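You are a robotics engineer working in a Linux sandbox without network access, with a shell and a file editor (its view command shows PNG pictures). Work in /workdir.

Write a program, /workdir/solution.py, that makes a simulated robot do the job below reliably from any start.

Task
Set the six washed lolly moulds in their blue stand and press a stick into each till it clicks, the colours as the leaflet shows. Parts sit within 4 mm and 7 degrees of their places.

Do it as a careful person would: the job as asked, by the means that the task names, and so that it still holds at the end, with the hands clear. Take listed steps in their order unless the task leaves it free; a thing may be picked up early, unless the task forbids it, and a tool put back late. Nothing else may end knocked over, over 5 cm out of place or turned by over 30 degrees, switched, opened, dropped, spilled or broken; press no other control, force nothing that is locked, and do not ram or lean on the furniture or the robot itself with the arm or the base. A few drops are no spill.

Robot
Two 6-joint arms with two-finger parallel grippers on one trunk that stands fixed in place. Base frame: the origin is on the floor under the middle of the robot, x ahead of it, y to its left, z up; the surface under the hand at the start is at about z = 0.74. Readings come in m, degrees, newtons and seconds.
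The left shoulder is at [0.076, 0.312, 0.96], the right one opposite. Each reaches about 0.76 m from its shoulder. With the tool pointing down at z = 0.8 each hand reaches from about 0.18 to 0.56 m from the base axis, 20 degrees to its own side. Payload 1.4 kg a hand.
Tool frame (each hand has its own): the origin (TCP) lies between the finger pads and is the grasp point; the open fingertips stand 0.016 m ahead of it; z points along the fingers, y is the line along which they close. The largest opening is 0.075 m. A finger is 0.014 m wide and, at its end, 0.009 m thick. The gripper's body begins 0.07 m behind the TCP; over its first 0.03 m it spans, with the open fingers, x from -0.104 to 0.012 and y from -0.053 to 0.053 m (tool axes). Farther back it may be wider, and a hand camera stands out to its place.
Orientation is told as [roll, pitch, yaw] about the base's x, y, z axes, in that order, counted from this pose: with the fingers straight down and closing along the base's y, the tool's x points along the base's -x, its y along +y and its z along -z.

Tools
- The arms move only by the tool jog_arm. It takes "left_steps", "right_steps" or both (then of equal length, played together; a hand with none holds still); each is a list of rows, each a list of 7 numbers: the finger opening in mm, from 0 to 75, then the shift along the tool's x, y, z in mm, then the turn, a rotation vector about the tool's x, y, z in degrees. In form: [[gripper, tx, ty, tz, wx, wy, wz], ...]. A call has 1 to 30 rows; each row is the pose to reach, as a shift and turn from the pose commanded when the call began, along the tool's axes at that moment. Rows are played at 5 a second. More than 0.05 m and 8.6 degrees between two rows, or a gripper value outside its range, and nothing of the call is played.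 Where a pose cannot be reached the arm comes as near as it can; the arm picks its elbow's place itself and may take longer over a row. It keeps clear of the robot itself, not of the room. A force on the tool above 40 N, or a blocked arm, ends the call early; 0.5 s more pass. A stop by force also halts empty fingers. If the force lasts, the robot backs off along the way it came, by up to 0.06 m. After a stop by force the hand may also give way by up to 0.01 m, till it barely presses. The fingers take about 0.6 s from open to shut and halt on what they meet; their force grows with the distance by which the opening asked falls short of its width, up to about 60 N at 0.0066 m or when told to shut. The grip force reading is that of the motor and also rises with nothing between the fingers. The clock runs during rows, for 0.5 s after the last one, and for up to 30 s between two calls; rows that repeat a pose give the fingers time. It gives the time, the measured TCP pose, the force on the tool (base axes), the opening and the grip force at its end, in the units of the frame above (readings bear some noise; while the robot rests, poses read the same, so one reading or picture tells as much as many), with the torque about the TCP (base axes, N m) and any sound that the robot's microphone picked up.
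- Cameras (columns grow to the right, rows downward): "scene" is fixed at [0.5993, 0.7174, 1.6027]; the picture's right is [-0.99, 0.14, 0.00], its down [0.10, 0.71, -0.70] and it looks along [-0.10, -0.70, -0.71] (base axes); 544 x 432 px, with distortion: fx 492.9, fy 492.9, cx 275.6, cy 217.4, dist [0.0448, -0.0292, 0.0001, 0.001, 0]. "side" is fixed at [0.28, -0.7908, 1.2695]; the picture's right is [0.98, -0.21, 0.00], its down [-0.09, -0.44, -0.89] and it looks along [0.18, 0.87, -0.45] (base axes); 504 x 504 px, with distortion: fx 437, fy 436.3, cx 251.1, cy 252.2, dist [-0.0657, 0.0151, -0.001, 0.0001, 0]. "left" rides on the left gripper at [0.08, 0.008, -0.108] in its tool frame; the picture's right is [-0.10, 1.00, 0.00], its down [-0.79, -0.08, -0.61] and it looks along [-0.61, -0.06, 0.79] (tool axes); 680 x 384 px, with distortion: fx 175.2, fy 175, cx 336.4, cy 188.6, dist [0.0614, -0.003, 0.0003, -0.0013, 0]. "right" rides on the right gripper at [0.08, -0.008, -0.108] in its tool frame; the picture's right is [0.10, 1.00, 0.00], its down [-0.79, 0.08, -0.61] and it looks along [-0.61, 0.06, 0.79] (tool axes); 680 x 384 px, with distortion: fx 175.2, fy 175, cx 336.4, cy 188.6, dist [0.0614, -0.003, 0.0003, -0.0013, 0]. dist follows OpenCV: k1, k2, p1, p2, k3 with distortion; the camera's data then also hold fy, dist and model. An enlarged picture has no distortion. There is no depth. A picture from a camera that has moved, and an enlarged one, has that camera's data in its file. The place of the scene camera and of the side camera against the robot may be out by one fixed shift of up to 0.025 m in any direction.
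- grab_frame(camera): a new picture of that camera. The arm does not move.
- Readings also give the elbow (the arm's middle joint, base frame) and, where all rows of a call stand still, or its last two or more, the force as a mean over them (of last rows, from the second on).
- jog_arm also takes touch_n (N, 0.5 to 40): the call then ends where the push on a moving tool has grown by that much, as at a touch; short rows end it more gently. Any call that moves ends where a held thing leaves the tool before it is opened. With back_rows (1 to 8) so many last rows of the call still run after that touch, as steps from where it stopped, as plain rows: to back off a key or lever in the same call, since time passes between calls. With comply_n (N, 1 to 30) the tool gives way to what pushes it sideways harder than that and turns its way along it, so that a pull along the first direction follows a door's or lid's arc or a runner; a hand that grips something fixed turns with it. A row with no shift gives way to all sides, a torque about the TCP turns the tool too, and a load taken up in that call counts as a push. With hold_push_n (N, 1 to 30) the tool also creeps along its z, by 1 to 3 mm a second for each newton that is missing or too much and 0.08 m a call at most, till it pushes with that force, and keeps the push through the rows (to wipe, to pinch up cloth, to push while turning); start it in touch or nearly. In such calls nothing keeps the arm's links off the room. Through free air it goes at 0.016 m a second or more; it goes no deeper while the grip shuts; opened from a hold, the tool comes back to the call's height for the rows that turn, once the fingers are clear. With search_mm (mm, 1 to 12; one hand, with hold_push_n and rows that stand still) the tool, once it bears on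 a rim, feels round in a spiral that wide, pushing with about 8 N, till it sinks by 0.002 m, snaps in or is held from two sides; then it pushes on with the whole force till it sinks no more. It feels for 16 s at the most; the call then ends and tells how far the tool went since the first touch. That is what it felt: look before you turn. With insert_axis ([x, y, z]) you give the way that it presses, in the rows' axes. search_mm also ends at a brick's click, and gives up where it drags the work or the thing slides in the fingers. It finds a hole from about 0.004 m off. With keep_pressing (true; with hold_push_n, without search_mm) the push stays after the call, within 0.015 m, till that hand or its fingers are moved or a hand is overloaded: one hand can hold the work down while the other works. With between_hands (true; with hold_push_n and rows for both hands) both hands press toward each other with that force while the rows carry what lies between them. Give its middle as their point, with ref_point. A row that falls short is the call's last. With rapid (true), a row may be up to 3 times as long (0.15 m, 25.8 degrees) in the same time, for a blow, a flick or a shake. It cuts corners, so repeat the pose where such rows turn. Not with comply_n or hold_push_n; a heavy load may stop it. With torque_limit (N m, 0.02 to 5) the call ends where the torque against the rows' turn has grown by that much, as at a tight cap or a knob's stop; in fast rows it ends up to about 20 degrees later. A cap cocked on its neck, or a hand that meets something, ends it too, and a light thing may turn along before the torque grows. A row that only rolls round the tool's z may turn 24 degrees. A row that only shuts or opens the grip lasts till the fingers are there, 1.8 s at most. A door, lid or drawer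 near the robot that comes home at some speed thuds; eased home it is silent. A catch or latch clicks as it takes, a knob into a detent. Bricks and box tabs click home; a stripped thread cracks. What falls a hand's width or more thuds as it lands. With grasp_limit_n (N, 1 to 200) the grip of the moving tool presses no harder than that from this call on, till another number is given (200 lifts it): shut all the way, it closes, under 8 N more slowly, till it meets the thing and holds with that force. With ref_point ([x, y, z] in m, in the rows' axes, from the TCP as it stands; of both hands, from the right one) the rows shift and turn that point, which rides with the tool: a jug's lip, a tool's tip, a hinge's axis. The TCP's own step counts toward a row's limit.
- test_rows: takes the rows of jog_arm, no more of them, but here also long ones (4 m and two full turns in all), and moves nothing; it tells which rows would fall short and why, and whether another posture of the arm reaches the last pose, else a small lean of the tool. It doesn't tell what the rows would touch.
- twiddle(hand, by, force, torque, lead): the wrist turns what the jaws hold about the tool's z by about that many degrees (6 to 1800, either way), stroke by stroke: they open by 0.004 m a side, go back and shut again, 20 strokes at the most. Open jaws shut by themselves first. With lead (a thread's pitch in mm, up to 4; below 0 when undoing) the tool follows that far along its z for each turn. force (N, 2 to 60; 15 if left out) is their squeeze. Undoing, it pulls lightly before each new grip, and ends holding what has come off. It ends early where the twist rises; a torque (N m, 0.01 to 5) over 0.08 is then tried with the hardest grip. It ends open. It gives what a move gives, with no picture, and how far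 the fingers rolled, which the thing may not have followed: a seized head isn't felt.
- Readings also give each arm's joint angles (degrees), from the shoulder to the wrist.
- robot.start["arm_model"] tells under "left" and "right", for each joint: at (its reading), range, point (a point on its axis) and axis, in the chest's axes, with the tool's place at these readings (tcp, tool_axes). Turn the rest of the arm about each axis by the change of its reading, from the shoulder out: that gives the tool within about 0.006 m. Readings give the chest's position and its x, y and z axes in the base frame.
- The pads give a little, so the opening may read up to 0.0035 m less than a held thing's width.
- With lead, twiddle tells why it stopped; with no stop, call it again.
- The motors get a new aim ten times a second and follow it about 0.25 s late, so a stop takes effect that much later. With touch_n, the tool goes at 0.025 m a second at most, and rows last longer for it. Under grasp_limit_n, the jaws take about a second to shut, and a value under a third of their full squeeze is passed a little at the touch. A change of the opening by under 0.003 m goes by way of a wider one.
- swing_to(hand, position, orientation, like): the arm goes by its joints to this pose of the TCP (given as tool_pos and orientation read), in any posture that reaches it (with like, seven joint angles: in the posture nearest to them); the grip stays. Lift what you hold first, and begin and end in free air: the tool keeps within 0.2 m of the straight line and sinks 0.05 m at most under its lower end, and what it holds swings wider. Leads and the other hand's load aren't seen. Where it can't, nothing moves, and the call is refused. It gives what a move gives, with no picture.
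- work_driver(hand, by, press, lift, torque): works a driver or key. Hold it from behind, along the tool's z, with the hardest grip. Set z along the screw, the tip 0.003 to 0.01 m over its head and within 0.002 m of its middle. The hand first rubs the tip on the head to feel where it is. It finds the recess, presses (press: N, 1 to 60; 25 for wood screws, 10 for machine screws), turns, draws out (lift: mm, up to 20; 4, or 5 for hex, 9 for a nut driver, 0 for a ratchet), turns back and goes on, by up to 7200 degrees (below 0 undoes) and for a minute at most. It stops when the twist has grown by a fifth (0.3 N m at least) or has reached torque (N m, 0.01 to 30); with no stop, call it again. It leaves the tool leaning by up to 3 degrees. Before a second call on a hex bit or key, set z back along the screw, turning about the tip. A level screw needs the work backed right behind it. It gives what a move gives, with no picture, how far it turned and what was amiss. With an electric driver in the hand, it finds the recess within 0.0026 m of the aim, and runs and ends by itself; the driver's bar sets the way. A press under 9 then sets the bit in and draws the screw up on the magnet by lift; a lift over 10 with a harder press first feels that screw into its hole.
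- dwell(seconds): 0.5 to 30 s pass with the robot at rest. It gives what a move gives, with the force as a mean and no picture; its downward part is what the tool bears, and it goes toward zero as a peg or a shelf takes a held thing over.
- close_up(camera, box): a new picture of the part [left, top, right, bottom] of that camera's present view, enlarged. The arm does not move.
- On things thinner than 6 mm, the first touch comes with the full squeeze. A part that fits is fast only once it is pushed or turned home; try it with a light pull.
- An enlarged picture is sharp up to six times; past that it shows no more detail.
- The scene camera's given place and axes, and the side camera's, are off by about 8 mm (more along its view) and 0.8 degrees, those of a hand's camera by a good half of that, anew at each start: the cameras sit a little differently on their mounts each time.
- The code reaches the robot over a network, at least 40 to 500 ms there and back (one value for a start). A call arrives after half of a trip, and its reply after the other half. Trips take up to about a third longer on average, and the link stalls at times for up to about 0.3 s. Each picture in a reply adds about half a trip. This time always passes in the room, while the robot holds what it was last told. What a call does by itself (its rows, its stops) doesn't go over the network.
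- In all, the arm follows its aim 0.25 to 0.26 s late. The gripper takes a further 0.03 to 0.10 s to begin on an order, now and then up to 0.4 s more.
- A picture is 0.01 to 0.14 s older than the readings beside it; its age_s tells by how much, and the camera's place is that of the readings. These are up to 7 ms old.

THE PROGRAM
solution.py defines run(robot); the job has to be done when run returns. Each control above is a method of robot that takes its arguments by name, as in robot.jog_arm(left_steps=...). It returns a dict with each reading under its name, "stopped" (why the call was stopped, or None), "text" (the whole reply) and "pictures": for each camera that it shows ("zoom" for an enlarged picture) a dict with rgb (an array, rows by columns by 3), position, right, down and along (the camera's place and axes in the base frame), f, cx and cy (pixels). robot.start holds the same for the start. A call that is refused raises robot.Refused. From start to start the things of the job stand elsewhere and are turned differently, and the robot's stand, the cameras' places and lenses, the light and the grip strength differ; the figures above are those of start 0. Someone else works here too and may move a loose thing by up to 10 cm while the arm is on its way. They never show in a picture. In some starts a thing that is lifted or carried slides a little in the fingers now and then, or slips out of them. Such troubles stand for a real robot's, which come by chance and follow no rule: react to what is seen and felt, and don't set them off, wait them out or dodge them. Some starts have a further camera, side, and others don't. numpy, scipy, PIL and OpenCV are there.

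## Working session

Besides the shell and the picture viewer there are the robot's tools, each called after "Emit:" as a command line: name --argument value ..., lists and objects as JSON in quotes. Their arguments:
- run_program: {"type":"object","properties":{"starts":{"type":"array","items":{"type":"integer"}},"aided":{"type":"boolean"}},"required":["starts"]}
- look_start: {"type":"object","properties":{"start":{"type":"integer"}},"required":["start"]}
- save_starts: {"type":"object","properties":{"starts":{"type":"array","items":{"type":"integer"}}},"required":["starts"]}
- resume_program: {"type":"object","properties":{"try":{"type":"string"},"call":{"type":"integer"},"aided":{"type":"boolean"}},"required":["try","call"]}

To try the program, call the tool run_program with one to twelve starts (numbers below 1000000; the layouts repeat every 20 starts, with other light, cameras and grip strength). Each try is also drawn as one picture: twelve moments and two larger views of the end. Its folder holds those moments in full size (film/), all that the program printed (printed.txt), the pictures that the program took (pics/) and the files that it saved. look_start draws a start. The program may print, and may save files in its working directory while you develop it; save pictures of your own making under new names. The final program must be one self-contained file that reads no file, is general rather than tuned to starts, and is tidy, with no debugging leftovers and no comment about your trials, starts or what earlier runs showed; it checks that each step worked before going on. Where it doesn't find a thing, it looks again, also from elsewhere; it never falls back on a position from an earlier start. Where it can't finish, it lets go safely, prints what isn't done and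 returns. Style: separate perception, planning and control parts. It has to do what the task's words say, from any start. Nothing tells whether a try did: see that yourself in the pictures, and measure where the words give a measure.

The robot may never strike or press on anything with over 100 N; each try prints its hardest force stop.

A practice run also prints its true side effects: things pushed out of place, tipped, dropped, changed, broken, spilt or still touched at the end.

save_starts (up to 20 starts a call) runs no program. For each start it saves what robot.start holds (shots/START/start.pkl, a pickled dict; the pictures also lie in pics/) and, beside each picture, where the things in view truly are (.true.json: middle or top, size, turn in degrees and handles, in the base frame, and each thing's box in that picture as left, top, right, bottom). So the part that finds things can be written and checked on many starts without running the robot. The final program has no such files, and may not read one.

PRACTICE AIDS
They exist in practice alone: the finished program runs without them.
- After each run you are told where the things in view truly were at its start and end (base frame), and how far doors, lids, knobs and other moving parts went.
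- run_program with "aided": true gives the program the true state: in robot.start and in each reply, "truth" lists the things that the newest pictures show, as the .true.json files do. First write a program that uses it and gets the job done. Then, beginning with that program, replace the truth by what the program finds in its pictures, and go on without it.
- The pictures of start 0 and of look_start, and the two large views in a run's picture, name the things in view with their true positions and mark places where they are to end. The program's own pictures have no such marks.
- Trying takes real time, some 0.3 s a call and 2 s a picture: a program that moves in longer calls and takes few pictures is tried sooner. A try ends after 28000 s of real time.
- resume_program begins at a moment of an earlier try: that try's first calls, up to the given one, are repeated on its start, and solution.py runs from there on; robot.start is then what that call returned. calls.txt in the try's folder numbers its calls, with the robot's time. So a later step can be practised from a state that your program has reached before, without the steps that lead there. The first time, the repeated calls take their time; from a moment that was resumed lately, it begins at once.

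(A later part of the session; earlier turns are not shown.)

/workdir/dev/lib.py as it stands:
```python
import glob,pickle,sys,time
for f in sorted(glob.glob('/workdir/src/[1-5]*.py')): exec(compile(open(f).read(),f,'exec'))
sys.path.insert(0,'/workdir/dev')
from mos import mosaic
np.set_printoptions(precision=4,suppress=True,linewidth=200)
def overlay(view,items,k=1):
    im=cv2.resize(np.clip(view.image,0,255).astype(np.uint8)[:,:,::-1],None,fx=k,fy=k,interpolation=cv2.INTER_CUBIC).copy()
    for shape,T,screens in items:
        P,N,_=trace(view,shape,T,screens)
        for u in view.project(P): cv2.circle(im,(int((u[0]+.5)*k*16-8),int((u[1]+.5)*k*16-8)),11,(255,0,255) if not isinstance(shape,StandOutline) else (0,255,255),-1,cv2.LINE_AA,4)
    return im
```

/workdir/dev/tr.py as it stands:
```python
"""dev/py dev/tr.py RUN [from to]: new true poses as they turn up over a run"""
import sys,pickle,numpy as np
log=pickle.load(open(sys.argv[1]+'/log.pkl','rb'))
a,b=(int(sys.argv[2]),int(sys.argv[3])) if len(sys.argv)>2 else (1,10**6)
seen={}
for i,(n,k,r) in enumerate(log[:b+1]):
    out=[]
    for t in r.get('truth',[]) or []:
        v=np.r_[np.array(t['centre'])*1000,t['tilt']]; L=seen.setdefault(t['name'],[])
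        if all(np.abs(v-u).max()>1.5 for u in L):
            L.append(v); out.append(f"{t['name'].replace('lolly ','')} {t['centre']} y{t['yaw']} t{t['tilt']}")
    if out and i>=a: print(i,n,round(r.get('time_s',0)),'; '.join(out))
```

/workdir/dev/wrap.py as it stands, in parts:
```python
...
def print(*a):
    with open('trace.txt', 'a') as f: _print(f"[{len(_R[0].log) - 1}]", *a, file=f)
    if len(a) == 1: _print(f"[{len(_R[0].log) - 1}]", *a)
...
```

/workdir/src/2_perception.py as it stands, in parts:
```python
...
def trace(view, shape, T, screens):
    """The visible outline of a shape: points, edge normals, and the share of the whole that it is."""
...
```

```bash
cd /workdir && cat > dev/stats.py <<'E'
"""dev/py dev/stats.py runs/008_* : margins from the traces"""
import sys,re,numpy as np,collections
np.set_printoptions(precision=2,suppress=True,linewidth=200)
D=collections.defaultdict(list)
for run in sys.argv[1:]:
    for l in open(run+'/trace.txt'):
        m=re.match(r'\[(\d+)\] (calib|sight|held|stand|mould|home) (?:\w+ )?(mould |stick )?([\d.]+) ([\d.]+) \[(.*)\]',l)
        if m: D[m[2]+' '+(m[3] or '')].append((float(m[4]),float(m[5]),np.array(m[6].split(),float),f"{run.split('start')[-1]}:{m[1]}"))
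        m=re.match(r'\[(\d+)\] (down|press \d+|grip [\d.]+ [\d.]+ \[.*\]) \[(.*?)\]',l)
        if m: D[m[2].split()[0]].append((1,1,np.array(m[3].split(),float),f"{run.split('start')[-1]}:{m[1]}"))
for k,v in sorted(D.items()):
    d=np.array([x[2] for x in v]); lo=sorted(v,key=lambda x:x[0])[:3]; se=min(v,key=lambda x:x[1]); big=sorted(v,key=lambda x:-np.linalg.norm(x[2]))[:2]
    print(f"{k:12s} n={len(v)} mean{d.mean(0)} sd{d.std(0)}")
    print('     ',' '.join(f"{x[0]}@{x[3]}" for x in lo) if lo[0][0]<1 else '',f"seen {se[1]}@{se[3]}" if se[1]<1 else '',' '.join(f"{x[2]}@{x[3]}" for x in big))
E
dev/py dev/stats.py runs/008_*; grep -h "press" runs/008_*/trace.txt | awk '{print $3}' | sort | uniq -c; grep -h reply runs/008_*/trace.txt | grep -v snap | cut -c1-60,170-260 | head -20
```

```text
calib        n=48 mean[-0.36  0.25  0.06  0.18  0.11  0.06] sd[2.16 1.47 0.68 0.55 0.37 0.28]
      0.76@5:13 0.8@1:13 0.8@2:27 seen 0.95@3:12 [-9.8  4.7 -0.4  2.3  1.5  0.9]@3:26 [-6.1  6.2  0.2  2.1  1.5  0.8]@6:25
down         n=36 mean[ 0.02 -0.08  1.82  0.03 -0.09  0.  ] sd[0.76 0.5  1.86 0.13 0.19 0.1 ]
        [-0.2 -0.4  9.5 -0.   0.1 -0.1]@0:102 [ 0.8 -1.1  4.2  0.1 -0.3  0. ]@1:227
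grip         n=108 mean[ 0.6   0.12 -0.04  0.07 -0.06 -0.05] sd[0.9  0.55 0.84 0.2  0.27 0.22]
        [ 2.7  0.3  1.3  0.  -0.3 -0.3]@0:178 [-1.3 -0.3 -2.5 -0.4  0.5 -0.2]@3:217
held mould   n=74 mean[ 0.36  0.04 -0.06 -0.09  0.04  0.08] sd[1.22 0.8  0.78 0.79 0.86 0.37]
      0.9@2:193 0.9@3:258 0.91@3:157 seen 0.36@0:86 [ 6.7  0.5  0.8  0.  -0.8  0. ]@0:86 [ 0.4  0.   0.8  0.8 -4.7 -0.1]@1:219
held stick   n=79 mean[ 0.28  0.11  0.23 -0.    0.19  0.  ] sd[0.66 0.68 0.88 0.36 0.64 0.  ]
      0.88@5:323 0.89@0:332 0.89@3:350 seen 0.66@3:350 [-1.4 -0.8 -0.1 -2.3  4.3 -0. ]@5:280 [ 1.6 -0.1  2.9  0.2 -0.1  0. ]@6:341
home mould   n=36 mean[-0.9  -0.24  1.04  0.46 -0.44  0.  ] sd[1.06 1.26 0.43 0.21 0.19 0.  ]
      0.9@5:220 0.91@0:200 0.91@1:259  [-1.3 -3.6  0.6  0.6 -0.3  0. ]@2:160 [-1.5 -3.2  0.4  0.7 -0.7  0. ]@3:130
home stick   n=36 mean[ 0.64  0.08  1.57  0.35 -0.11  0.09] sd[1.3  1.45 0.58 0.15 0.16 0.38]
      0.8@3:357 0.89@2:372 0.89@5:347  [ 1.5  3.3  1.7  0.5  0.1 -0. ]@2:350 [ 3.1 -1.4  1.9  0.4 -0.2  0. ]@0:340
mould        n=43 mean[-0.35 -0.91  0.18  0.31 -0.16  0.  ] sd[1.04 1.4  0.59 0.11 0.1  0.  ]
      0.81@0:242 0.82@1:354 0.84@2:277 seen 0.67@3:311 [-0.2 -4.3  1.   0.4 -0.2 -0. ]@2:323 [-0.7 -4.1 -0.   0.3 -0.1  0. ]@2:321
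press        n=64 mean[ 0.57  0.35  0.91  0.12 -0.18 -0.  ] sd[0.78 0.62 1.21 0.18 0.18 0.11]
        [-1.7  0.3  4.5 -0.1  0.1  0.1]@6:284 [-1.1  0.2  3.6 -0.1 -0.2  0. ]@6:326
sight mould  n=73 mean[ 0.29 -0.02  0.39  0.66  0.04 -0.15] sd[1.03 1.52 1.28 0.92 0.52 0.48]
      0.37@2:163 0.79@1:206 0.86@6:168 seen 0.8@0:183 [ 5.7 -2.3  7.9 -0.1 -1.1  1.2]@2:163 [ 2.8 -5.7 -4.2  0.6  0.8  0.4]@3:176
sight stick  n=36 mean[-1.84 -0.33  2.39  0.03 -0.29 -0.01] sd[1.55 1.04 1.76 0.21 0.17 0.06]
      0.93@5:349 0.95@1:321 0.95@2:352  [-5.2 -1.5  6.6  0.1 -0.4  0. ]@5:349 [-5.2  1.   5.9  0.1 -0.5 -0.1]@1:364
stand        n=38 mean[-0.8  -0.16 -0.01  0.12  0.07  0.21] sd[0.55 0.68 0.65 0.2  0.17 0.09]
      0.76@5:179 0.77@2:193 0.79@0:162 seen 0.27@0:132 [-1.7 -0.9  1.3  0.4  0.4  0.3]@1:152 [-0.5 -1.9  1.2  0.4  0.4  0.4]@6:147
     36 0
     26 2
      2 4
[83] reply left stopped in row 1 (left hand): the held thing]
[102] reply right stopped in row 1 (right hand): the force oe tool got None 0.0334 [ 2.1  2.  -0.6] [ 0.514 -0.011  0.847] []
[177] reply left stopped in row 1 (left hand): the force on red one None 0.0281 [0.9 0.8 2.8] [0.393 0.325 0.772] []
[156] reply right stopped in row 1 (right hand): the force oe tool got None 0.0341 [ 1.7  0.1 -0.2] [0.522 0.045 0.847] []
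[138] reply left stopped in row 1 (left hand): the held thin[]
[161] reply right stopped in row 1 (right hand): the force oe tool got None 0.0336 [-1.4  0.   0.3] [0.499 0.069 0.825] []
[282] reply right stopped in row 1 (right hand): the force osured one None 0.0339 [2.  0.7 2.5] [ 0.5   -0.066  0.853] []
```

Emit:
run_program --starts '[7,8,9,10,11,12,13,14,15,16,17,18]' --aided true

```text
start 7: the program ran to its end; ended at 614 s after 359 calls; force stops 0; side effects: none; picture: runs/009_start7/film.png
truly, at the start (base frame, m): lolly mould middle [0.583, 0.325, 0.771], turned -90.0 degrees; lolly mould middle [0.583, 0.25, 0.771], turned -90.0 degrees; lolly mould middle [0.583, 0.175, 0.771], turned -90.0 degrees; lolly mould middle [0.413, 0.325, 0.771], turned -90.0 degrees; lolly mould middle [0.413, 0.25, 0.771], turned -90.0 degrees; lolly mould middle [0.413, 0.175, 0.771], turned -90.0 degrees; lolly stick middle [0.405, -0.31, 0.802], turned -90.0 degrees; lolly stick middle [0.405, -0.21, 0.802], turned -90.0 degrees; lolly stick middle [0.485, -0.31, 0.802], turned -90.0 degrees; lolly stick middle [0.565, -0.21, 0.802], turned -90.0 degrees; lolly stick middle [0.565, -0.31, 0.802], turned -90.0 degrees; lolly stick middle [0.485, -0.21, 0.802], turned -90.0 degrees; mould stand middle [0.485, -0.01, 0.783], turned -90.0 degrees; wooden draining board middle [0.505, -0.01, 0.771], turned -90.0 degrees
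truly, at the end (base frame, m): lolly mould middle [0.45, 0.056, 0.803], turned 155.0 degrees; lolly mould middle [0.449, -0.077, 0.803], turned 133.0 degrees; lolly mould middle [0.52, -0.008, 0.803], turned 129.0 degrees; lolly mould middle [0.449, -0.01, 0.803], turned 132.0 degrees; lolly mould middle [0.52, 0.059, 0.803], turned 135.0 degrees; lolly mould middle [0.52, -0.078, 0.803], turned 131.0 degrees; lolly stick middle [0.52, 0.059, 0.838], turned -47.0 degrees; lolly stick middle [0.52, -0.008, 0.838], turned -78.0 degrees; lolly stick middle [0.52, -0.078, 0.838], turned -63.0 degrees; lolly stick middle [0.45, 0.056, 0.838], turned -48.0 degrees; lolly stick middle [0.449, -0.01, 0.838], turned -68.0 degrees; lolly stick middle [0.449, -0.077, 0.838], turned -76.0 degrees
[359] All six moulds stand with their sticks clicked in.

start 8: the program ran to its end; ended at 645 s after 369 calls; force stops 0; side effects: none; picture: runs/009_start8/film.png
truly, at the start (base frame, m): lolly mould middle [0.583, 0.325, 0.771], turned -90.0 degrees; lolly mould middle [0.583, 0.25, 0.771], turned -90.0 degrees; lolly mould middle [0.583, 0.175, 0.771], turned -90.0 degrees; lolly mould middle [0.413, 0.325, 0.771], turned -90.0 degrees; lolly mould middle [0.413, 0.25, 0.771], turned -90.0 degrees; lolly mould middle [0.413, 0.175, 0.771], turned -90.0 degrees; lolly stick middle [0.405, -0.31, 0.802], turned -90.0 degrees; lolly stick middle [0.405, -0.21, 0.802], turned -90.0 degrees; lolly stick middle [0.485, -0.31, 0.802], turned -90.0 degrees; lolly stick middle [0.565, -0.21, 0.802], turned -90.0 degrees; lolly stick middle [0.565, -0.31, 0.802], turned -90.0 degrees; lolly stick middle [0.485, -0.21, 0.802], turned -90.0 degrees
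truly, at the end (base frame, m): lolly mould middle [0.447, 0.057, 0.803], turned 136.0 degrees; lolly mould middle [0.448, -0.076, 0.803], turned 143.0 degrees; lolly mould middle [0.521, -0.01, 0.803], turned 126.0 degrees; lolly mould middle [0.447, -0.01, 0.803], turned 165.0 degrees; lolly mould middle [0.519, 0.056, 0.803], turned -156.0 degrees; lolly mould middle [0.521, -0.079, 0.803], turned 135.0 degrees; lolly stick middle [0.519, 0.056, 0.838], turned -56.0 degrees; lolly stick middle [0.521, -0.01, 0.838], turned -81.0 degrees; lolly stick middle [0.521, -0.079, 0.838], turned -50.0 degrees; lolly stick middle [0.447, 0.057, 0.838], turned -75.0 degrees; lolly stick middle [0.447, -0.01, 0.838], turned -66.0 degrees; lolly stick middle [0.448, -0.076, 0.838], turned -80.0 degrees
[369] All six moulds stand with their sticks clicked in.

start 9: the program ran to its end; ended at 629 s after 367 calls; force stops 0; side effects: none; picture: runs/009_start9/film.png
truly, at the start (base frame, m): lolly mould middle [0.583, 0.325, 0.771], turned -90.0 degrees; lolly mould middle [0.583, 0.25, 0.771], turned -90.0 degrees; lolly mould middle [0.583, 0.175, 0.771], turned -90.0 degrees; lolly mould middle [0.413, 0.325, 0.771], turned -90.0 degrees; lolly mould middle [0.413, 0.25, 0.771], turned -90.0 degrees; lolly mould middle [0.413, 0.175, 0.771], turned -90.0 degrees; lolly stick middle [0.405, -0.31, 0.802], turned -90.0 degrees; lolly stick middle [0.405, -0.21, 0.802], turned -90.0 degrees; lolly stick middle [0.485, -0.31, 0.802], turned -90.0 degrees; lolly stick middle [0.565, -0.21, 0.802], turned -90.0 degrees; lolly stick middle [0.565, -0.31, 0.802], turned -90.0 degrees; lolly stick middle [0.485, -0.21, 0.802], turned -90.0 degrees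; mould stand middle [0.485, -0.01, 0.783], turned -90.0 degrees; wooden draining board middle [0.505, -0.01, 0.771], turned -90.0 degrees
truly, at the end (base frame, m): lolly mould middle [0.45, 0.056, 0.803], turned 139.0 degrees; lolly mould middle [0.449, -0.079, 0.803], turned 134.0 degrees; lolly mould middle [0.521, -0.011, 0.803], turned 116.0 degrees; lolly mould middle [0.449, -0.011, 0.803], turned 122.0 degrees; lolly mould middle [0.519, 0.059, 0.803], turned 135.0 degrees; lolly mould middle [0.522, -0.075, 0.803], turned 135.0 degrees; lolly stick middle [0.519, 0.059, 0.838], turned -51.0 degrees; lolly stick middle [0.521, -0.011, 0.838], turned -71.0 degrees; lolly stick middle [0.522, -0.075, 0.838], turned -52.0 degrees; lolly stick middle [0.45, 0.056, 0.838], turned -66.0 degrees; lolly stick middle [0.449, -0.011, 0.838], turned -63.0 degrees; lolly stick middle [0.449, -0.079, 0.838], turned -74.0 degrees
[367] All six moulds stand with their sticks clicked in.

start 10: the program ran to its end; ended at 760 s after 356 calls; force stops 0; side effects: none; picture: runs/009_start10/film.png
truly, at the start (base frame, m): lolly mould middle [0.583, 0.325, 0.771], turned -90.0 degrees; lolly mould middle [0.583, 0.25, 0.771], turned -90.0 degrees; lolly mould middle [0.583, 0.175, 0.771], turned -90.0 degrees; lolly mould middle [0.413, 0.325, 0.771], turned -90.0 degrees; lolly mould middle [0.413, 0.25, 0.771], turned -90.0 degrees; lolly mould middle [0.413, 0.175, 0.771], turned -90.0 degrees; lolly stick middle [0.405, -0.31, 0.802], turned -90.0 degrees; lolly stick middle [0.405, -0.21, 0.802], turned -90.0 degrees; lolly stick middle [0.485, -0.31, 0.802], turned -90.0 degrees; lolly stick middle [0.565, -0.21, 0.802], turned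 -90.0 degrees; lolly stick middle [0.565, -0.31, 0.802], turned -90.0 degrees; lolly stick middle [0.485, -0.21, 0.802], turned -90.0 degrees; mould stand middle [0.485, -0.01, 0.783], turned -90.0 degrees; wooden draining board middle [0.505, -0.01, 0.771], turned -90.0 degrees
truly, at the end (base frame, m): lolly mould middle [0.448, 0.056, 0.803], turned 140.0 degrees; lolly mould middle [0.449, -0.078, 0.803], turned 126.0 degrees; lolly mould middle [0.52, -0.011, 0.803], turned 117.0 degrees; lolly mould middle [0.449, -0.011, 0.803], turned 124.0 degrees; lolly mould middle [0.52, 0.058, 0.803], turned 117.0 degrees; lolly mould middle [0.52, -0.078, 0.803], turned 130.0 degrees; lolly stick middle [0.52, 0.058, 0.838], turned -42.0 degrees; lolly stick middle [0.52, -0.011, 0.838], turned -67.0 degrees; lolly stick middle [0.52, -0.078, 0.838], turned -57.0 degrees; lolly stick middle [0.448, 0.056, 0.838], turned -68.0 degrees; lolly stick middle [0.449, -0.011, 0.838], turned -55.0 degrees; lolly stick middle [0.449, -0.078, 0.838], turned -59.0 degrees
[356] All six moulds stand with their sticks clicked in.

start 11: the program ran to its end; ended at 684 s after 394 calls; force stops 0; side effects: none; picture: runs/009_start11/film.png
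truly, at the start (base frame, m): lolly mould middle [0.583, 0.325, 0.771], turned -90.0 degrees; lolly mould middle [0.583, 0.25, 0.771], turned -90.0 degrees; lolly mould middle [0.583, 0.175, 0.771], turned -90.0 degrees; lolly mould middle [0.413, 0.325, 0.771], turned -90.0 degrees; lolly mould middle [0.413, 0.25, 0.771], turned -90.0 degrees; lolly mould middle [0.413, 0.175, 0.771], turned -90.0 degrees; lolly stick middle [0.405, -0.31, 0.802], turned -90.0 degrees; lolly stick middle [0.405, -0.21, 0.802], turned -90.0 degrees; lolly stick middle [0.485, -0.31, 0.802], turned -90.0 degrees; lolly stick middle [0.565, -0.21, 0.802], turned -90.0 degrees; lolly stick middle [0.565, -0.31, 0.802], turned -90.0 degrees; lolly stick middle [0.485, -0.21, 0.802], turned -90.0 degrees
truly, at the end (base frame, m): lolly mould middle [0.449, 0.058, 0.803], turned 151.0 degrees; lolly mould middle [0.45, -0.077, 0.803], turned 138.0 degrees; lolly mould middle [0.52, -0.011, 0.803], turned 151.0 degrees; lolly mould middle [0.45, -0.011, 0.803], turned 124.0 degrees; lolly mould middle [0.52, 0.056, 0.803], turned 130.0 degrees; lolly mould middle [0.519, -0.075, 0.803], turned 135.0 degrees; lolly stick middle [0.52, 0.056, 0.838], turned -43.0 degrees; lolly stick middle [0.52, -0.011, 0.838], turned -65.0 degrees; lolly stick middle [0.519, -0.075, 0.838], turned -56.0 degrees; lolly stick middle [0.449, 0.058, 0.838], turned -49.0 degrees; lolly stick middle [0.45, -0.011, 0.838], turned -60.0 degrees; lolly stick middle [0.45, -0.077, 0.838], turned -68.0 degrees
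[394] All six moulds stand with their sticks clicked in.

start 12: the program ran to its end; ended at 718 s after 372 calls; force stops 0; side effects: none; picture: runs/009_start12/film.png
truly, at the start (base frame, m): lolly mould middle [0.583, 0.325, 0.771], turned -90.0 degrees; lolly mould middle [0.583, 0.25, 0.771], turned -90.0 degrees; lolly mould middle [0.583, 0.175, 0.771], turned -90.0 degrees; lolly mould middle [0.413, 0.325, 0.771], turned -90.0 degrees; lolly mould middle [0.413, 0.25, 0.771], turned -90.0 degrees; lolly mould middle [0.413, 0.175, 0.771], turned -90.0 degrees; lolly stick middle [0.405, -0.31, 0.802], turned -90.0 degrees; lolly stick middle [0.405, -0.21, 0.802], turned -90.0 degrees; lolly stick middle [0.485, -0.31, 0.802], turned -90.0 degrees; lolly stick middle [0.565, -0.21, 0.802], turned -90.0 degrees; lolly stick middle [0.565, -0.31, 0.802], turned -90.0 degrees; lolly stick middle [0.485, -0.21, 0.802], turned -90.0 degrees; mould stand middle [0.485, -0.01, 0.783], turned -90.0 degrees; wooden draining board middle [0.505, -0.01, 0.771], turned -90.0 degrees
truly, at the end (base frame, m): lolly mould middle [0.448, 0.058, 0.803], turned 143.0 degrees; lolly mould middle [0.449, -0.077, 0.803], turned 133.0 degrees; lolly mould middle [0.521, -0.008, 0.803], turned 133.0 degrees; lolly mould middle [0.45, -0.009, 0.803], turned 132.0 degrees; lolly mould middle [0.522, 0.058, 0.803], turned 135.0 degrees; lolly mould middle [0.522, -0.076, 0.803], turned 131.0 degrees; lolly stick middle [0.522, 0.058, 0.838], turned -46.0 degrees; lolly stick middle [0.521, -0.008, 0.838], turned -82.0 degrees; lolly stick middle [0.522, -0.076, 0.838], turned -47.0 degrees; lolly stick middle [0.448, 0.058, 0.838], turned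 -70.0 degrees; lolly stick middle [0.45, -0.009, 0.838], turned -59.0 degrees; lolly stick middle [0.449, -0.077, 0.838], turned -72.0 degrees
[372] All six moulds stand with their sticks clicked in.

start 13: the program ran to its end; ended at 647 s after 355 calls; force stops 0; side effects: none; picture: runs/009_start13/film.png
truly, at the start (base frame, m): lolly mould middle [0.583, 0.325, 0.771], turned -90.0 degrees; lolly mould middle [0.583, 0.25, 0.771], turned -90.0 degrees; lolly mould middle [0.583, 0.175, 0.771], turned -90.0 degrees; lolly mould middle [0.413, 0.325, 0.771], turned -90.0 degrees; lolly mould middle [0.413, 0.25, 0.771], turned -90.0 degrees; lolly mould middle [0.413, 0.175, 0.771], turned -90.0 degrees; lolly stick middle [0.405, -0.31, 0.802], turned -90.0 degrees; lolly stick middle [0.405, -0.21, 0.802], turned -90.0 degrees; lolly stick middle [0.485, -0.31, 0.802], turned -90.0 degrees; lolly stick middle [0.565, -0.21, 0.802], turned -90.0 degrees; lolly stick middle [0.565, -0.31, 0.802], turned -90.0 degrees; lolly stick middle [0.485, -0.21, 0.802], turned -90.0 degrees; mould stand middle [0.485, -0.01, 0.783], turned -90.0 degrees; wooden draining board middle [0.505, -0.01, 0.771], turned -90.0 degrees
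truly, at the end (base frame, m): lolly mould middle [0.449, 0.056, 0.803], turned 141.0 degrees; lolly mould middle [0.447, -0.078, 0.803], turned 137.0 degrees; lolly mould middle [0.521, -0.011, 0.803], turned 148.0 degrees; lolly mould middle [0.45, -0.01, 0.803], turned 125.0 degrees; lolly mould middle [0.522, 0.056, 0.803], turned -148.0 degrees; lolly mould middle [0.522, -0.078, 0.803], turned 130.0 degrees; lolly stick middle [0.522, 0.056, 0.838], turned -42.0 degrees; lolly stick middle [0.521, -0.011, 0.838], turned -82.0 degrees; lolly stick middle [0.522, -0.078, 0.838], turned -57.0 degrees; lolly stick middle [0.449, 0.056, 0.838], turned -66.0 degrees; lolly stick middle [0.45, -0.01, 0.838], turned -63.0 degrees; lolly stick middle [0.447, -0.078, 0.838], turned -67.0 degrees
[355] All six moulds stand with their sticks clicked in.

start 14: the program ran to its end; ended at 629 s after 352 calls; force stops 1, the hardest at 41 N; side effects: none; picture: runs/009_start14/film.png
truly, at the start (base frame, m): lolly mould middle [0.583, 0.325, 0.771], turned -90.0 degrees; lolly mould middle [0.583, 0.25, 0.771], turned -90.0 degrees; lolly mould middle [0.583, 0.175, 0.771], turned -90.0 degrees; lolly mould middle [0.413, 0.325, 0.771], turned -90.0 degrees; lolly mould middle [0.413, 0.25, 0.771], turned -90.0 degrees; lolly mould middle [0.413, 0.175, 0.771], turned -90.0 degrees; lolly stick middle [0.405, -0.31, 0.802], turned -90.0 degrees; lolly stick middle [0.405, -0.21, 0.802], turned -90.0 degrees; lolly stick middle [0.485, -0.31, 0.802], turned -90.0 degrees; lolly stick middle [0.565, -0.21, 0.802], turned -90.0 degrees; lolly stick middle [0.565, -0.31, 0.802], turned -90.0 degrees; lolly stick middle [0.485, -0.21, 0.802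], turned -90.0 degrees; mould stand middle [0.485, -0.01, 0.783], turned -90.0 degrees; wooden draining board middle [0.505, -0.01, 0.771], turned -90.0 degrees
truly, at the end (base frame, m): lolly mould middle [0.45, 0.055, 0.803], turned 150.0 degrees; lolly mould middle [0.451, -0.076, 0.803], turned 131.0 degrees; lolly mould middle [0.522, -0.009, 0.803], turned 111.0 degrees; lolly mould middle [0.451, -0.01, 0.803], turned 127.0 degrees; lolly mould middle [0.522, 0.058, 0.803], turned -138.0 degrees; lolly mould middle [0.523, -0.077, 0.803], turned 135.0 degrees; lolly stick middle [0.522, 0.058, 0.838], turned -46.0 degrees; lolly stick middle [0.522, -0.009, 0.838], turned -73.0 degrees; lolly stick middle [0.523, -0.077, 0.838], turned -82.0 degrees; lolly stick middle [0.45, 0.055, 0.838], turned -63.0 degrees; lolly stick middle [0.451, -0.01, 0.838], turned -46.0 degrees; lolly stick middle [0.451, -0.076, 0.838], turned -71.0 degrees
[307] front middle stick: the pink stick is not where it was expected
[308] front middle stick: the right arm was stopped: stopped in row 3 (right hand): the force on the tool passed its limit at 41 N (the readings are from after the stop); the commanded pose is now the measured one
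[352] All six moulds stand with their sticks clicked in.

start 15: the program ran to its end; ended at 638 s after 368 calls; force stops 0; side effects: none; picture: runs/009_start15/film.png
truly, at the start (base frame, m): lolly mould middle [0.583, 0.325, 0.771], turned -90.0 degrees; lolly mould middle [0.583, 0.25, 0.771], turned -90.0 degrees; lolly mould middle [0.583, 0.175, 0.771], turned -90.0 degrees; lolly mould middle [0.413, 0.325, 0.771], turned -90.0 degrees; lolly mould middle [0.413, 0.25, 0.771], turned -90.0 degrees; lolly mould middle [0.413, 0.175, 0.771], turned -90.0 degrees; lolly stick middle [0.405, -0.31, 0.802], turned -90.0 degrees; lolly stick middle [0.405, -0.21, 0.802], turned -90.0 degrees; lolly stick middle [0.485, -0.31, 0.802], turned -90.0 degrees; lolly stick middle [0.565, -0.21, 0.802], turned -90.0 degrees; lolly stick middle [0.565, -0.31, 0.802], turned -90.0 degrees; lolly stick middle [0.485, -0.21, 0.802], turned -90.0 degrees; mould stand middle [0.485, -0.01, 0.783], turned -90.0 degrees; wooden draining board middle [0.505, -0.01, 0.771], turned -90.0 degrees
truly, at the end (base frame, m): lolly mould middle [0.448, 0.057, 0.803], turned 166.0 degrees; lolly mould middle [0.447, -0.078, 0.803], turned 130.0 degrees; lolly mould middle [0.52, -0.01, 0.803], turned 118.0 degrees; lolly mould middle [0.448, -0.009, 0.803], turned 123.0 degrees; lolly mould middle [0.52, 0.058, 0.803], turned -150.0 degrees; lolly mould middle [0.52, -0.077, 0.803], turned 128.0 degrees; lolly stick middle [0.52, 0.058, 0.838], turned -44.0 degrees; lolly stick middle [0.52, -0.01, 0.838], turned -72.0 degrees; lolly stick middle [0.52, -0.077, 0.838], turned -82.0 degrees; lolly stick middle [0.448, 0.057, 0.838], turned -48.0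 degrees; lolly stick middle [0.448, -0.009, 0.838], turned -53.0 degrees; lolly stick middle [0.447, -0.078, 0.838], turned -60.0 degrees
[368] All six moulds stand with their sticks clicked in.

start 16: the program ran to its end; ended at 601 s after 346 calls; force stops 0; side effects: none; picture: runs/009_start16/film.png
truly, at the start (base frame, m): lolly mould middle [0.583, 0.325, 0.771], turned -90.0 degrees; lolly mould middle [0.583, 0.25, 0.771], turned -90.0 degrees; lolly mould middle [0.583, 0.175, 0.771], turned -90.0 degrees; lolly mould middle [0.413, 0.325, 0.771], turned -90.0 degrees; lolly mould middle [0.413, 0.25, 0.771], turned -90.0 degrees; lolly mould middle [0.413, 0.175, 0.771], turned -90.0 degrees; lolly stick middle [0.405, -0.31, 0.802], turned -90.0 degrees; lolly stick middle [0.405, -0.21, 0.802], turned -90.0 degrees; lolly stick middle [0.485, -0.31, 0.802], turned -90.0 degrees; lolly stick middle [0.565, -0.21, 0.802], turned -90.0 degrees; lolly stick middle [0.565, -0.31, 0.802], turned -90.0 degrees; lolly stick middle [0.485, -0.21, 0.802], turned -90.0 degrees; mould stand middle [0.485, -0.01, 0.783], turned -90.0 degrees; wooden draining board middle [0.505, -0.01, 0.771], turned -90.0 degrees
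truly, at the end (base frame, m): lolly mould middle [0.448, 0.057, 0.803], turned 131.0 degrees; lolly mould middle [0.449, -0.077, 0.803], turned 140.0 degrees; lolly mould middle [0.52, -0.01, 0.803], turned 125.0 degrees; lolly mould middle [0.448, -0.01, 0.803], turned 158.0 degrees; lolly mould middle [0.519, 0.057, 0.803], turned 131.0 degrees; lolly mould middle [0.52, -0.079, 0.803], turned 130.0 degrees; lolly stick middle [0.519, 0.057, 0.838], turned -50.0 degrees; lolly stick middle [0.52, -0.01, 0.838], turned -78.0 degrees; lolly stick middle [0.52, -0.079, 0.838], turned -45.0 degrees; lolly stick middle [0.448, 0.057, 0.838], turned -70.0 degrees; lolly stick middle [0.448, -0.01, 0.838], turned -54.0 degrees; lolly stick middle [0.449, -0.077, 0.838], turned -72.0 degrees
[346] All six moulds stand with their sticks clicked in.

start 17: the program ran to its end; ended at 592 s after 349 calls; force stops 0; side effects: none; picture: runs/009_start17/film.png
truly, at the start (base frame, m): lolly mould middle [0.583, 0.325, 0.771], turned -90.0 degrees; lolly mould middle [0.583, 0.25, 0.771], turned -90.0 degrees; lolly mould middle [0.583, 0.175, 0.771], turned -90.0 degrees; lolly mould middle [0.413, 0.325, 0.771], turned -90.0 degrees; lolly mould middle [0.413, 0.25, 0.771], turned -90.0 degrees; lolly mould middle [0.413, 0.175, 0.771], turned -90.0 degrees; lolly stick middle [0.405, -0.31, 0.802], turned -90.0 degrees; lolly stick middle [0.405, -0.21, 0.802], turned -90.0 degrees; lolly stick middle [0.485, -0.31, 0.802], turned -90.0 degrees; lolly stick middle [0.565, -0.21, 0.802], turned -90.0 degrees; lolly stick middle [0.565, -0.31, 0.802], turned -90.0 degrees; lolly stick middle [0.485, -0.21, 0.802], turned -90.0 degrees
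truly, at the end (base frame, m): lolly mould middle [0.451, 0.056, 0.803], turned -136.0 degrees; lolly mould middle [0.449, -0.075, 0.803], turned 124.0 degrees; lolly mould middle [0.523, -0.01, 0.803], turned 109.0 degrees; lolly mould middle [0.451, -0.01, 0.803], turned 139.0 degrees; lolly mould middle [0.52, 0.057, 0.803], turned 144.0 degrees; lolly mould middle [0.52, -0.078, 0.803], turned 138.0 degrees; lolly stick middle [0.52, 0.057, 0.838], turned -46.0 degrees; lolly stick middle [0.523, -0.01, 0.838], turned -63.0 degrees; lolly stick middle [0.52, -0.078, 0.838], turned -83.0 degrees; lolly stick middle [0.451, 0.056, 0.838], turned -69.0 degrees; lolly stick middle [0.451, -0.01, 0.838], turned -54.0 degrees; lolly stick middle [0.449, -0.075, 0.838], turned -67.0 degrees
[349] All six moulds stand with their sticks clicked in.

start 18: the program ran to its end; ended at 605 s after 357 calls; force stops 0; side effects: none; picture: runs/009_start18/film.png
truly, at the start (base frame, m): lolly mould middle [0.583, 0.325, 0.771], turned -90.0 degrees; lolly mould middle [0.583, 0.25, 0.771], turned -90.0 degrees; lolly mould middle [0.583, 0.175, 0.771], turned -90.0 degrees; lolly mould middle [0.413, 0.325, 0.771], turned -90.0 degrees; lolly mould middle [0.413, 0.25, 0.771], turned -90.0 degrees; lolly mould middle [0.413, 0.175, 0.771], turned -90.0 degrees; lolly stick middle [0.405, -0.31, 0.802], turned -90.0 degrees; lolly stick middle [0.405, -0.21, 0.802], turned -90.0 degrees; lolly stick middle [0.485, -0.31, 0.802], turned -90.0 degrees; lolly stick middle [0.565, -0.21, 0.802], turned -90.0 degrees; lolly stick middle [0.565, -0.31, 0.802], turned -90.0 degrees; lolly stick middle [0.485, -0.21, 0.802], turned -90.0 degrees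; mould stand middle [0.485, -0.01, 0.783], turned -90.0 degrees; wooden draining board middle [0.505, -0.01, 0.771], turned -90.0 degrees
truly, at the end (base frame, m): lolly mould middle [0.448, 0.058, 0.803], turned 155.0 degrees; lolly mould middle [0.448, -0.078, 0.803], turned 126.0 degrees; lolly mould middle [0.522, -0.01, 0.803], turned 127.0 degrees; lolly mould middle [0.448, -0.01, 0.803], turned 156.0 degrees; lolly mould middle [0.521, 0.058, 0.803], turned 131.0 degrees; lolly mould middle [0.519, -0.076, 0.803], turned 133.0 degrees; lolly stick middle [0.521, 0.058, 0.838], turned -46.0 degrees; lolly stick middle [0.522, -0.01, 0.838], turned -71.0 degrees; lolly stick middle [0.519, -0.076, 0.838], turned -52.0 degrees; lolly stick middle [0.448, 0.058, 0.838], turned -73.0 degrees; lolly stick middle [0.448, -0.01, 0.838], turned -60.0 degrees; lolly stick middle [0.448, -0.078, 0.838], turned -68.0 degrees
[357] All six moulds stand with their sticks clicked in.
```

```bash
cd /workdir; grep -H "held thing" runs/00[89]_*/trace.txt | cut -c1-330; grep -B2 -A12 "not where" runs/009_start14/trace.txt | cut -c1-200; dev/py dev/tr.py runs/009_start14 290 325 | cut -c1-200; dev/py dev/stats.py runs/009_*
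```

```text
runs/008_start0/trace.txt:[83] reply left stopped in row 1 (left hand): the held thing left the tool; the commanded pose is now the measured one None 0.0282 [-0.2 -0.6 -0.8] [0.562 0.179 0.769] []
runs/008_start3/trace.txt:[138] reply left stopped in row 1 (left hand): the held thing left the tool; the commanded pose is now the measured one None 0.0341 [-0.8  0.3  0.5] [0.388 0.266 0.757] []
runs/009_start12/trace.txt:[192] reply left stopped in row 1 (left hand): the held thing left the tool; the commanded pose is now the measured one None 0.0362 [-0.5  0.5  0.9] [0.397 0.323 0.769] []
runs/009_start14/trace.txt:[139] reply left stopped in row 1 (left hand): the held thing left the tool; the commanded pose is now the measured one None 0.035 [ 2.7 -0.2  0.6] [0.565 0.247 0.779] []
runs/009_start15/trace.txt:[144] reply left stopped in row 1 (left hand): the held thing left the tool; the commanded pose is now the measured one None 0.0369 [ 5.1 -0.5  0.3] [0.561 0.26  0.771] []
runs/009_start15/trace.txt:[218] reply left stopped in row 1 (left hand): the held thing left the tool; the commanded pose is now the measured one None 0.0309 [ 0.6 -0.6  0. ] [0.554 0.335 0.769] []
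runs/009_start16/trace.txt:[265] reply right stopped in row 1 (right hand): the held thing left the tool; the commanded pose is now the measured one None 0.0133 [-0.3  0.4 -1.3] [ 0.388 -0.321  0.835] []
runs/009_start18/trace.txt:[46] reply left stopped in row 1 (left hand): the held thing left the tool; the commanded pose is now the measured one None 0.0368 [ 1.  -0.8 -1.3] [0.408 0.171 0.773] []
runs/009_start8/trace.txt:[112] reply left stopped in row 1 (left hand): the held thing left the tool; the commanded pose is now the measured one None 0.0371 [ 0.6  0.1 -1.1] [0.397 0.264 0.762] []
runs/009_start8/trace.txt:[149] reply left stopped in row 1 (left hand): the held thing left the tool; the commanded pose is now the measured one None 0.0372 [ 1.5 -0.6  0.8] [0.568 0.255 0.762] []
runs/009_start9/trace.txt:[226] reply left stopped in row 1 (left hand): the held thing left the tool; the commanded pose is now the measured one None 0.037 [-2.  -0.6 -0.6] [0.573 0.321 0.771] []
[305] pick pink stick right [ 0.872 -0.013 -0.49   0.619 -0.319  0.787]
[307] sight pink stick 0.18 1.0 [ -3.9   7.9 -10.1  -0.4  -1.6   0.9]
[307] front middle stick: the pink stick is not where it was expected
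[308] reply right stopped in row 3 (right hand): the force on the tool passed its limit at 41 N (the readings are from after the stop); the commanded pose is now the measured one None 0.0714 [-7.1  2.
[308] front middle stick: the right arm was stopped: stopped in row 3 (right hand): the force on the tool passed its limit at 41 N (the readings are from after the stop); the commanded pose is now the
[314] found pink stick [ 0.571 -0.314  0.808] [0.002 0.005 1.   ] True
[314] pick pink stick right [ 0.421  0.017 -0.907  0.599 -0.318  0.838]
[316] sight pink stick 0.97 1.0 [-3.6 -0.8  2.6 -0.  -0.5  0. ]
[321] grip 0.0135 0.0135 [ 1.6 -0.1  2.8] [ 0.5  0.  -1.   0.1 -0.1  0.3]
[323] held pink stick 1.0 0.69 [ 0.3  0.1  0.1 -0.3  0.2 -0. ]
[325] held pink stick 0.97 0.68 [ 0.2  0.2 -0.   0.   0.3  0. ]
[325] mould 0.86 0.94 [ 2.2 -0.3 -0.2  0.2 -0.1 -0. ]
[331] press 0 [-1.5 -0.7  1.9  0.  -0.2  0.2] [-0.6 -1.2  1.4]
[332] reply right None snap 0.0134 [-6.9 -3.9  5.6] [ 0.461 -0.025  0.874] []
[332] press 2 [-0.  -0.6 -0.   0.  -0.   0.1] [-6.9 -3.9  5.6]
292 jog_arm 532 stick [0.485, -0.21, 0.867] y-90.0 t0
294 jog_arm 535 stick [0.45, -0.077, 0.908] y-71.0 t0
296 jog_arm 536 stick [0.451, -0.076, 0.904] y-71.0 t0
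297 jog_arm 539 stick [0.449, -0.075, 0.851] y-70.0 t1
298 jog_arm 540 stick [0.45, -0.075, 0.848] y-70.0 t0
300 jog_arm 542 stick [0.451, -0.074, 0.852] y-71.0 t0
301 jog_arm 543 mould [0.45, -0.075, 0.803] y130.0 t0; stick [0.45, -0.075, 0.839] y-71.0 t0
306 jog_arm 554 stick [0.566, -0.31, 0.803] y-90.0 t4
309 jog_arm 562 mould [0.522, 0.057, 0.803] y-138.0 t0; stick [0.567, -0.311, 0.802] y-77.0 t0
322 jog_arm 583 stick [0.568, -0.311, 0.866] y-77.0 t0
324 jog_arm 587 stick [0.447, -0.009, 0.909] y-46.0 t0
calib        n=96 mean[-0.34  0.09  0.14  0.01  0.08 -0.03] sd[2.28 1.29 0.77 0.51 0.31 0.22]
      0.76@16:15 0.77@15:15 0.77@15:27 seen 0.94@10:11 [-11.5  -4.    2.1  -2.    1.2  -0.9]@14:9 [-8.5 -3.5  2.2 -1.6  0.8 -0.4]@17:9
down         n=72 mean[-0.03 -0.04  1.66  0.   -0.05 -0.01] sd[0.59 0.62 1.48 0.14 0.17 0.11]
        [ 0.1  0.8 10.1 -0.2  0.   0.2]@13:141 [-0.2  0.3  4.3  0.  -0.1  0.1]@12:247
grip         n=216 mean[ 0.52  0.09 -0.16  0.05 -0.05 -0.02] sd[0.92 0.56 0.87 0.19 0.27 0.22]
        [ 1.8 -0.4  4.2  0.  -0.6 -0.3]@11:168 [ 2.9  0.4  1.  -0.  -0.1  0.1]@13:343
held mould   n=147 mean[ 0.62  0.1  -0.1  -0.07  0.02  0.08] sd[1.19 0.75 1.11 0.53 0.81 0.28]
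      0.76@11:97 0.78@7:161 0.81@11:183 seen 0.31@11:97 [ 7.7  0.6  7.   0.2 -7.1 -0.1]@11:97 [ 4.9 -0.5  0.6  0.  -0.5 -0.7]@15:221
held stick   n=151 mean[ 0.26  0.04  0.02 -0.11  0.25  0.  ] sd[0.68 0.61 1.   0.44 0.78 0.  ]
      0.83@18:329 0.86@15:336 0.87@11:297 seen 0.64@9:317 [-0.2  0.1  1.2 -1.6  4.9  0. ]@12:281 [-0.2 -0.6  0.3 -2.   4.6  0. ]@7:326
home mould   n=72 mean[-0.56 -0.4   0.93  0.5  -0.47  0.  ] sd[0.95 1.38 0.5  0.21 0.21 0.  ]
      0.83@11:192 0.83@11:229 0.89@11:266 seen 0.92@11:158 [ 1.2 -3.7  0.6  1.4 -0.6 -0. ]@11:266 [ 2.8 -2.9  0.6  0.8 -0.2  0. ]@17:228
home stick   n=72 mean[ 0.64  0.    1.34  0.35 -0.16 -0.08] sd[1.21 1.38 0.62 0.17 0.2  0.46]
      0.83@15:346 0.87@11:372 0.91@17:325 seen 0.98@11:393 [ 4.1 -1.2  1.   0.4 -0.   0. ]@17:268 [ 3.  -2.5  1.7  0.3 -0.4  0. ]@13:298
mould        n=79 mean[ 0.07 -0.88 -0.06  0.27 -0.13  0.  ] sd[1.06 1.23 0.63 0.11 0.11 0.  ]
      0.79@15:271 0.82@11:278 0.82@11:383 seen 0.6@10:250 [ 2.8 -2.3 -0.   0.4  0.1  0. ]@17:337 [ 1.6 -3.1 -0.7  0.6 -0.1 -0. ]@11:383
press        n=125 mean[ 0.51  0.39  1.15  0.14 -0.2   0.02] sd[0.8  0.74 1.33 0.19 0.23 0.11]
        [-0.3 -0.6  5.8  0.2 -0.1  0.2]@11:388 [ 0.2  0.8  4.5  0.4 -0.3  0.2]@17:344
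sight mould  n=145 mean[ 0.26 -0.1   0.15  0.8   0.01 -0.25] sd[0.86 1.41 0.98 1.09 0.5  0.48]
      0.87@16:52 0.91@8:156 0.93@15:85 seen 0.79@13:126 [-0.   0.1 -4.7  8.4  0.9 -0.7]@11:100 [ 1.6 -2.3 -1.1  4.5  1.   0.1]@9:136
sight stick  n=73 mean[-2.18  0.06  2.26  0.01 -0.33  0.  ] sd[1.87 1.26 2.22 0.26 0.26 0.13]
      0.18@14:307 0.92@9:347 0.93@11:374  [ -3.9   7.9 -10.1  -0.4  -1.6   0.9]@14:307 [-7.   0.4  6.2  0.2 -0.6  0. ]@11:374
stand        n=75 mean[-0.54 -0.1  -0.31  0.1   0.06  0.17] sd[0.58 0.75 0.67 0.19 0.17 0.09]
      0.72@15:235 0.77@16:211 0.78@15:164 seen 0.27@13:137 [-2.  -0.8 -0.5  0.4  0.3  0.3]@7:129 [-1.6 -1.4 -0.6  0.3  0.4  0.3]@11:149
```

```bash
cd /workdir && dev/py dev/show.py runs/009_start14 | tr ',' ' ' | grep -o " 3[01][0-9]" | tr -d '\n'; dev/py dev/show.py runs/009_start14 307 310 312
```

```text
 305 307 311 314 316Traceback (most recent call last):
  File "/workdir/dev/show.py", line 36, in <module>
    elif x.lstrip('-').isdigit(): i=int(x); ims.append(R.image(i if i>0 else list(R.views)[i],'--refit' in a))
                                                       ~~~~~~~^^^^^^^^^^^^^^^^^^^^^^^^^^^^^^^^^^^^^^^^^^^^^^^
  File "/workdir/dev/show.py", line 22, in image
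    if i not in s.views: im=s.pic(i)['rgb'][:,:,::-1].copy(); label=''
                            ~~~~~^^^
  File "/workdir/dev/show.py", line 15, in pic
    p=list(s.log[i][2]['pictures'].values())[0]; return dict(p,rgb=cv2.imdecode(p['rgb'],1))
      ~~~~~~~~~~~~~~~~~~~~~~~~~~~~~~~~~~~~~~^^^
IndexError: list index out of range
```

```bash
cd /workdir && grep "found" runs/009_start14/trace.txt | grep -v mould | cut -c1-200; grep -h "found.*stick" runs/00[89]_*/trace.txt | awk '{print $NF}' | sort | uniq -c;  i=$(grep "found pink" runs/009_start14/trace.txt | head -1 | tr -d '[' | cut -d']' -f1); dev/py dev/show.py runs/009_start14 $i 305 307 314
```

```text
[39] found red stick [ 0.406 -0.313  0.808] [ 0.    -0.002  1.   ] True
[39] found orange stick [ 0.488 -0.212  0.808] [0.001 0.002 1.   ] True
[39] found yellow stick [ 0.406 -0.212  0.808] [-0.005  0.007  1.   ] True
[39] found green stick [ 0.573 -0.212  0.803] [0.005 0.004 1.   ] True
[39] found purple stick [ 0.488 -0.314  0.807] [ 0.001 -0.001  1.   ] True
[39] found pink stick [ 0.609 -0.326  0.771] [-0.812  0.431  0.394] False
[314] found pink stick [ 0.571 -0.314  0.808] [0.002 0.005 1.   ] True
      1 False
    108 True
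```

View /workdir/view/a.png

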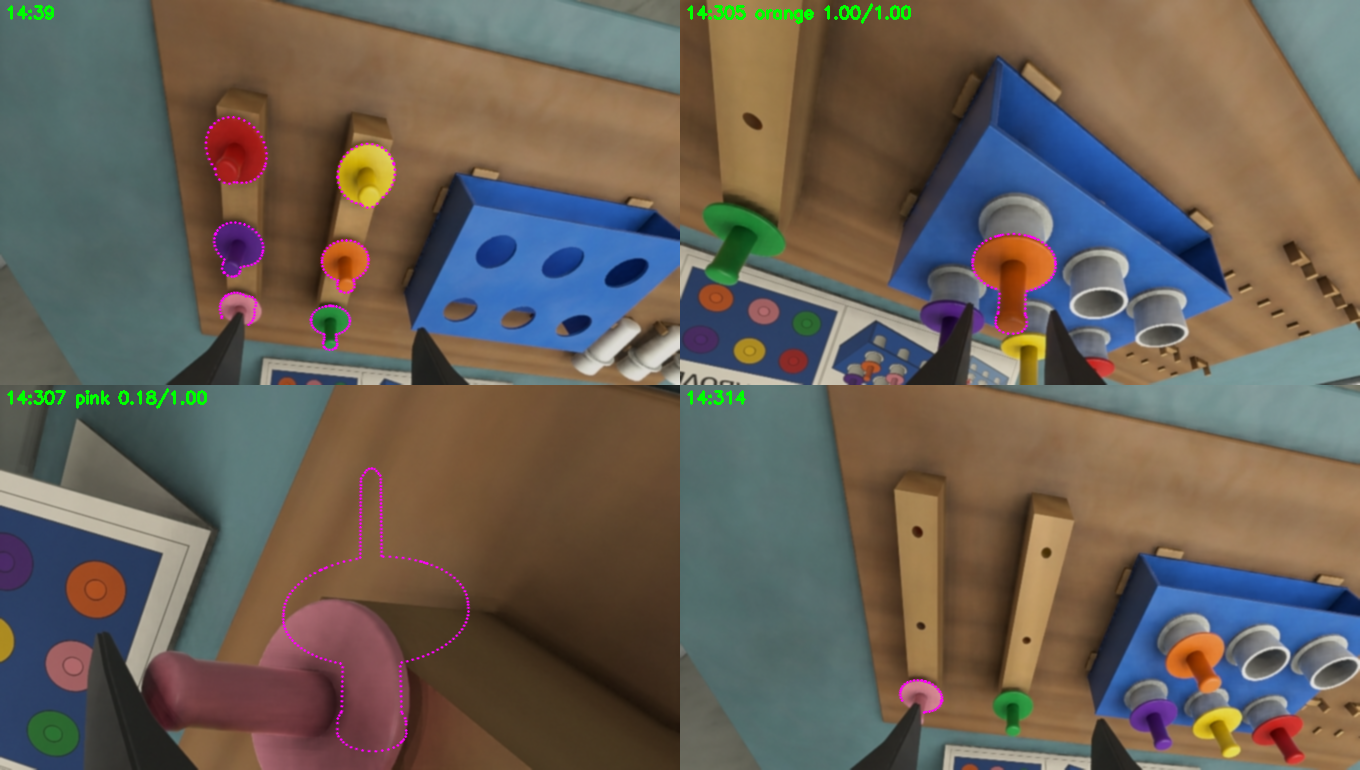

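```bash
cd /workdir && for x in "009_start11 88 101" "008_start0 78 87" "009_start15 213 222" "009_start12 276 282" "009_start7 321 327"; do set -- $x; echo "== $x"; dev/py dev/tr.py runs/$1 $2 $3 | cut -c1-160; awk -F'[][]' -v a=$2 -v b=$3 '$2>=a && $2<=b' runs/$1/trace.txt | cut -c1-150; done
```

```text
== 009_start11 88 101
89 jog_arm 173 long draining board [0.79, -0.01, 0.44] y-90.0 t0
95 jog_arm 179 mould [0.589, 0.175, 0.775] y-91.0 t91
96 jog_arm 180 mould [0.587, 0.176, 0.807] y-91.0 t91
98 jog_arm 192 mould [0.413, 0.016, 0.912] y-172.0 t46
[95] grip 0.0277 0.0298 [-6.1  0.7  0.4] [-0.1  0.5  0.1 -0.   0.1 -0.2]
[97] held white mould 0.76 0.31 [ 7.7  0.6  7.   0.2 -7.1 -0.1]
[97] meet [ 0.157 -0.893 -0.423  0.406  0.027  0.892] [ 0.011  0.917 -0.398  0.412 -0.011  0.937]
[100] sight white mould 0.98 0.83 [-0.   0.1 -4.7  8.4  0.9 -0.7]
== 008_start0 78 87
82 jog_arm 148 mould [0.584, 0.175, 0.773] y-90.0 t90
83 jog_arm 150 mould [0.589, 0.175, 0.772] y-90.0 t90
85 jog_arm 152 mould [0.588, 0.175, 0.803] y-90.0 t90
87 jog_arm 162 mould [0.412, 0.013, 0.916] y-173.0 t49
[83] reply left stopped in row 1 (left hand): the held thing left the tool; the commanded pose is now the measured one None 0.0282 [-0.2 -0.6 -0.8] [0
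[84] grip 0.0273 0.0298 [-0.1 -0.1  0. ] [-0.7  0.6 -1.3 -0.2  0.3 -0.2]
[86] held white mould 1.0 0.36 [ 6.7  0.5  0.8  0.  -0.8  0. ]
[86] meet [ 0.147 -0.894 -0.423  0.396  0.022  0.901] [-0.127  0.924 -0.361  0.418 -0.017  0.937]
== 009_start15 213 222
218 jog_arm 408 mould [0.587, 0.323, 0.771] y-91.0 t90
220 jog_arm 411 mould [0.587, 0.324, 0.803] y-91.0 t90
222 jog_arm 420 mould [0.41, 0.011, 0.918] y-157.0 t34
[218] reply left stopped in row 1 (left hand): the held thing left the tool; the commanded pose is now the measured one None 0.0309 [ 0.6 -0.6  0. ] [
[219] grip 0.0273 0.0298 [-0.2 -0.3  0.4] [-1.1 -0.3 -2.6  0.1  0.3 -0.1]
[221] held white mould 0.98 0.35 [ 4.9 -0.5  0.6  0.  -0.5 -0.7]
[221] meet [ 0.175 -0.969 -0.174  0.404  0.018  0.896] [-0.18   0.817 -0.547  0.424 -0.009  0.941]
== 009_start12 276 282
279 jog_arm 568 stick [0.405, -0.211, 0.802] y-90.0 t2
280 jog_arm 570 stick [0.405, -0.211, 0.87] y-92.0 t5
282 jog_arm 573 stick [0.52, -0.009, 0.907] y-81.0 t0
[279] grip 0.0126 0.0135 [ 0.4 -0.5  0.5] [ 0.7  0.1  0.2  0.1  0.4 -0.1]
[281] held yellow stick 0.95 0.71 [-0.2  0.1  1.2 -1.6  4.9  0. ]
== 009_start7 321 327
323 jog_arm 564 stick [0.565, -0.31, 0.866] y-90.0 t0
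325 jog_arm 568 stick [0.448, -0.01, 0.91] y-60.0 t5
327 jog_arm 570 stick [0.449, -0.011, 0.901] y-61.0 t3
[322] grip 0.0134 0.0135 [-1.   0.2 -0.1] [ 0.7 -0.1 -0.2 -0.1 -0.   0. ]
[324] held pink stick 0.97 0.7 [ 0.1 -0.1  0.4 -0.2 -0.1 -0. ]
[326] held pink stick 0.97 0.7 [-0.2 -0.6  0.3 -2.   4.6  0. ]
[326] mould 0.84 0.96 [ 1.8 -0.  -0.3  0.2 -0.2 -0. ]
```

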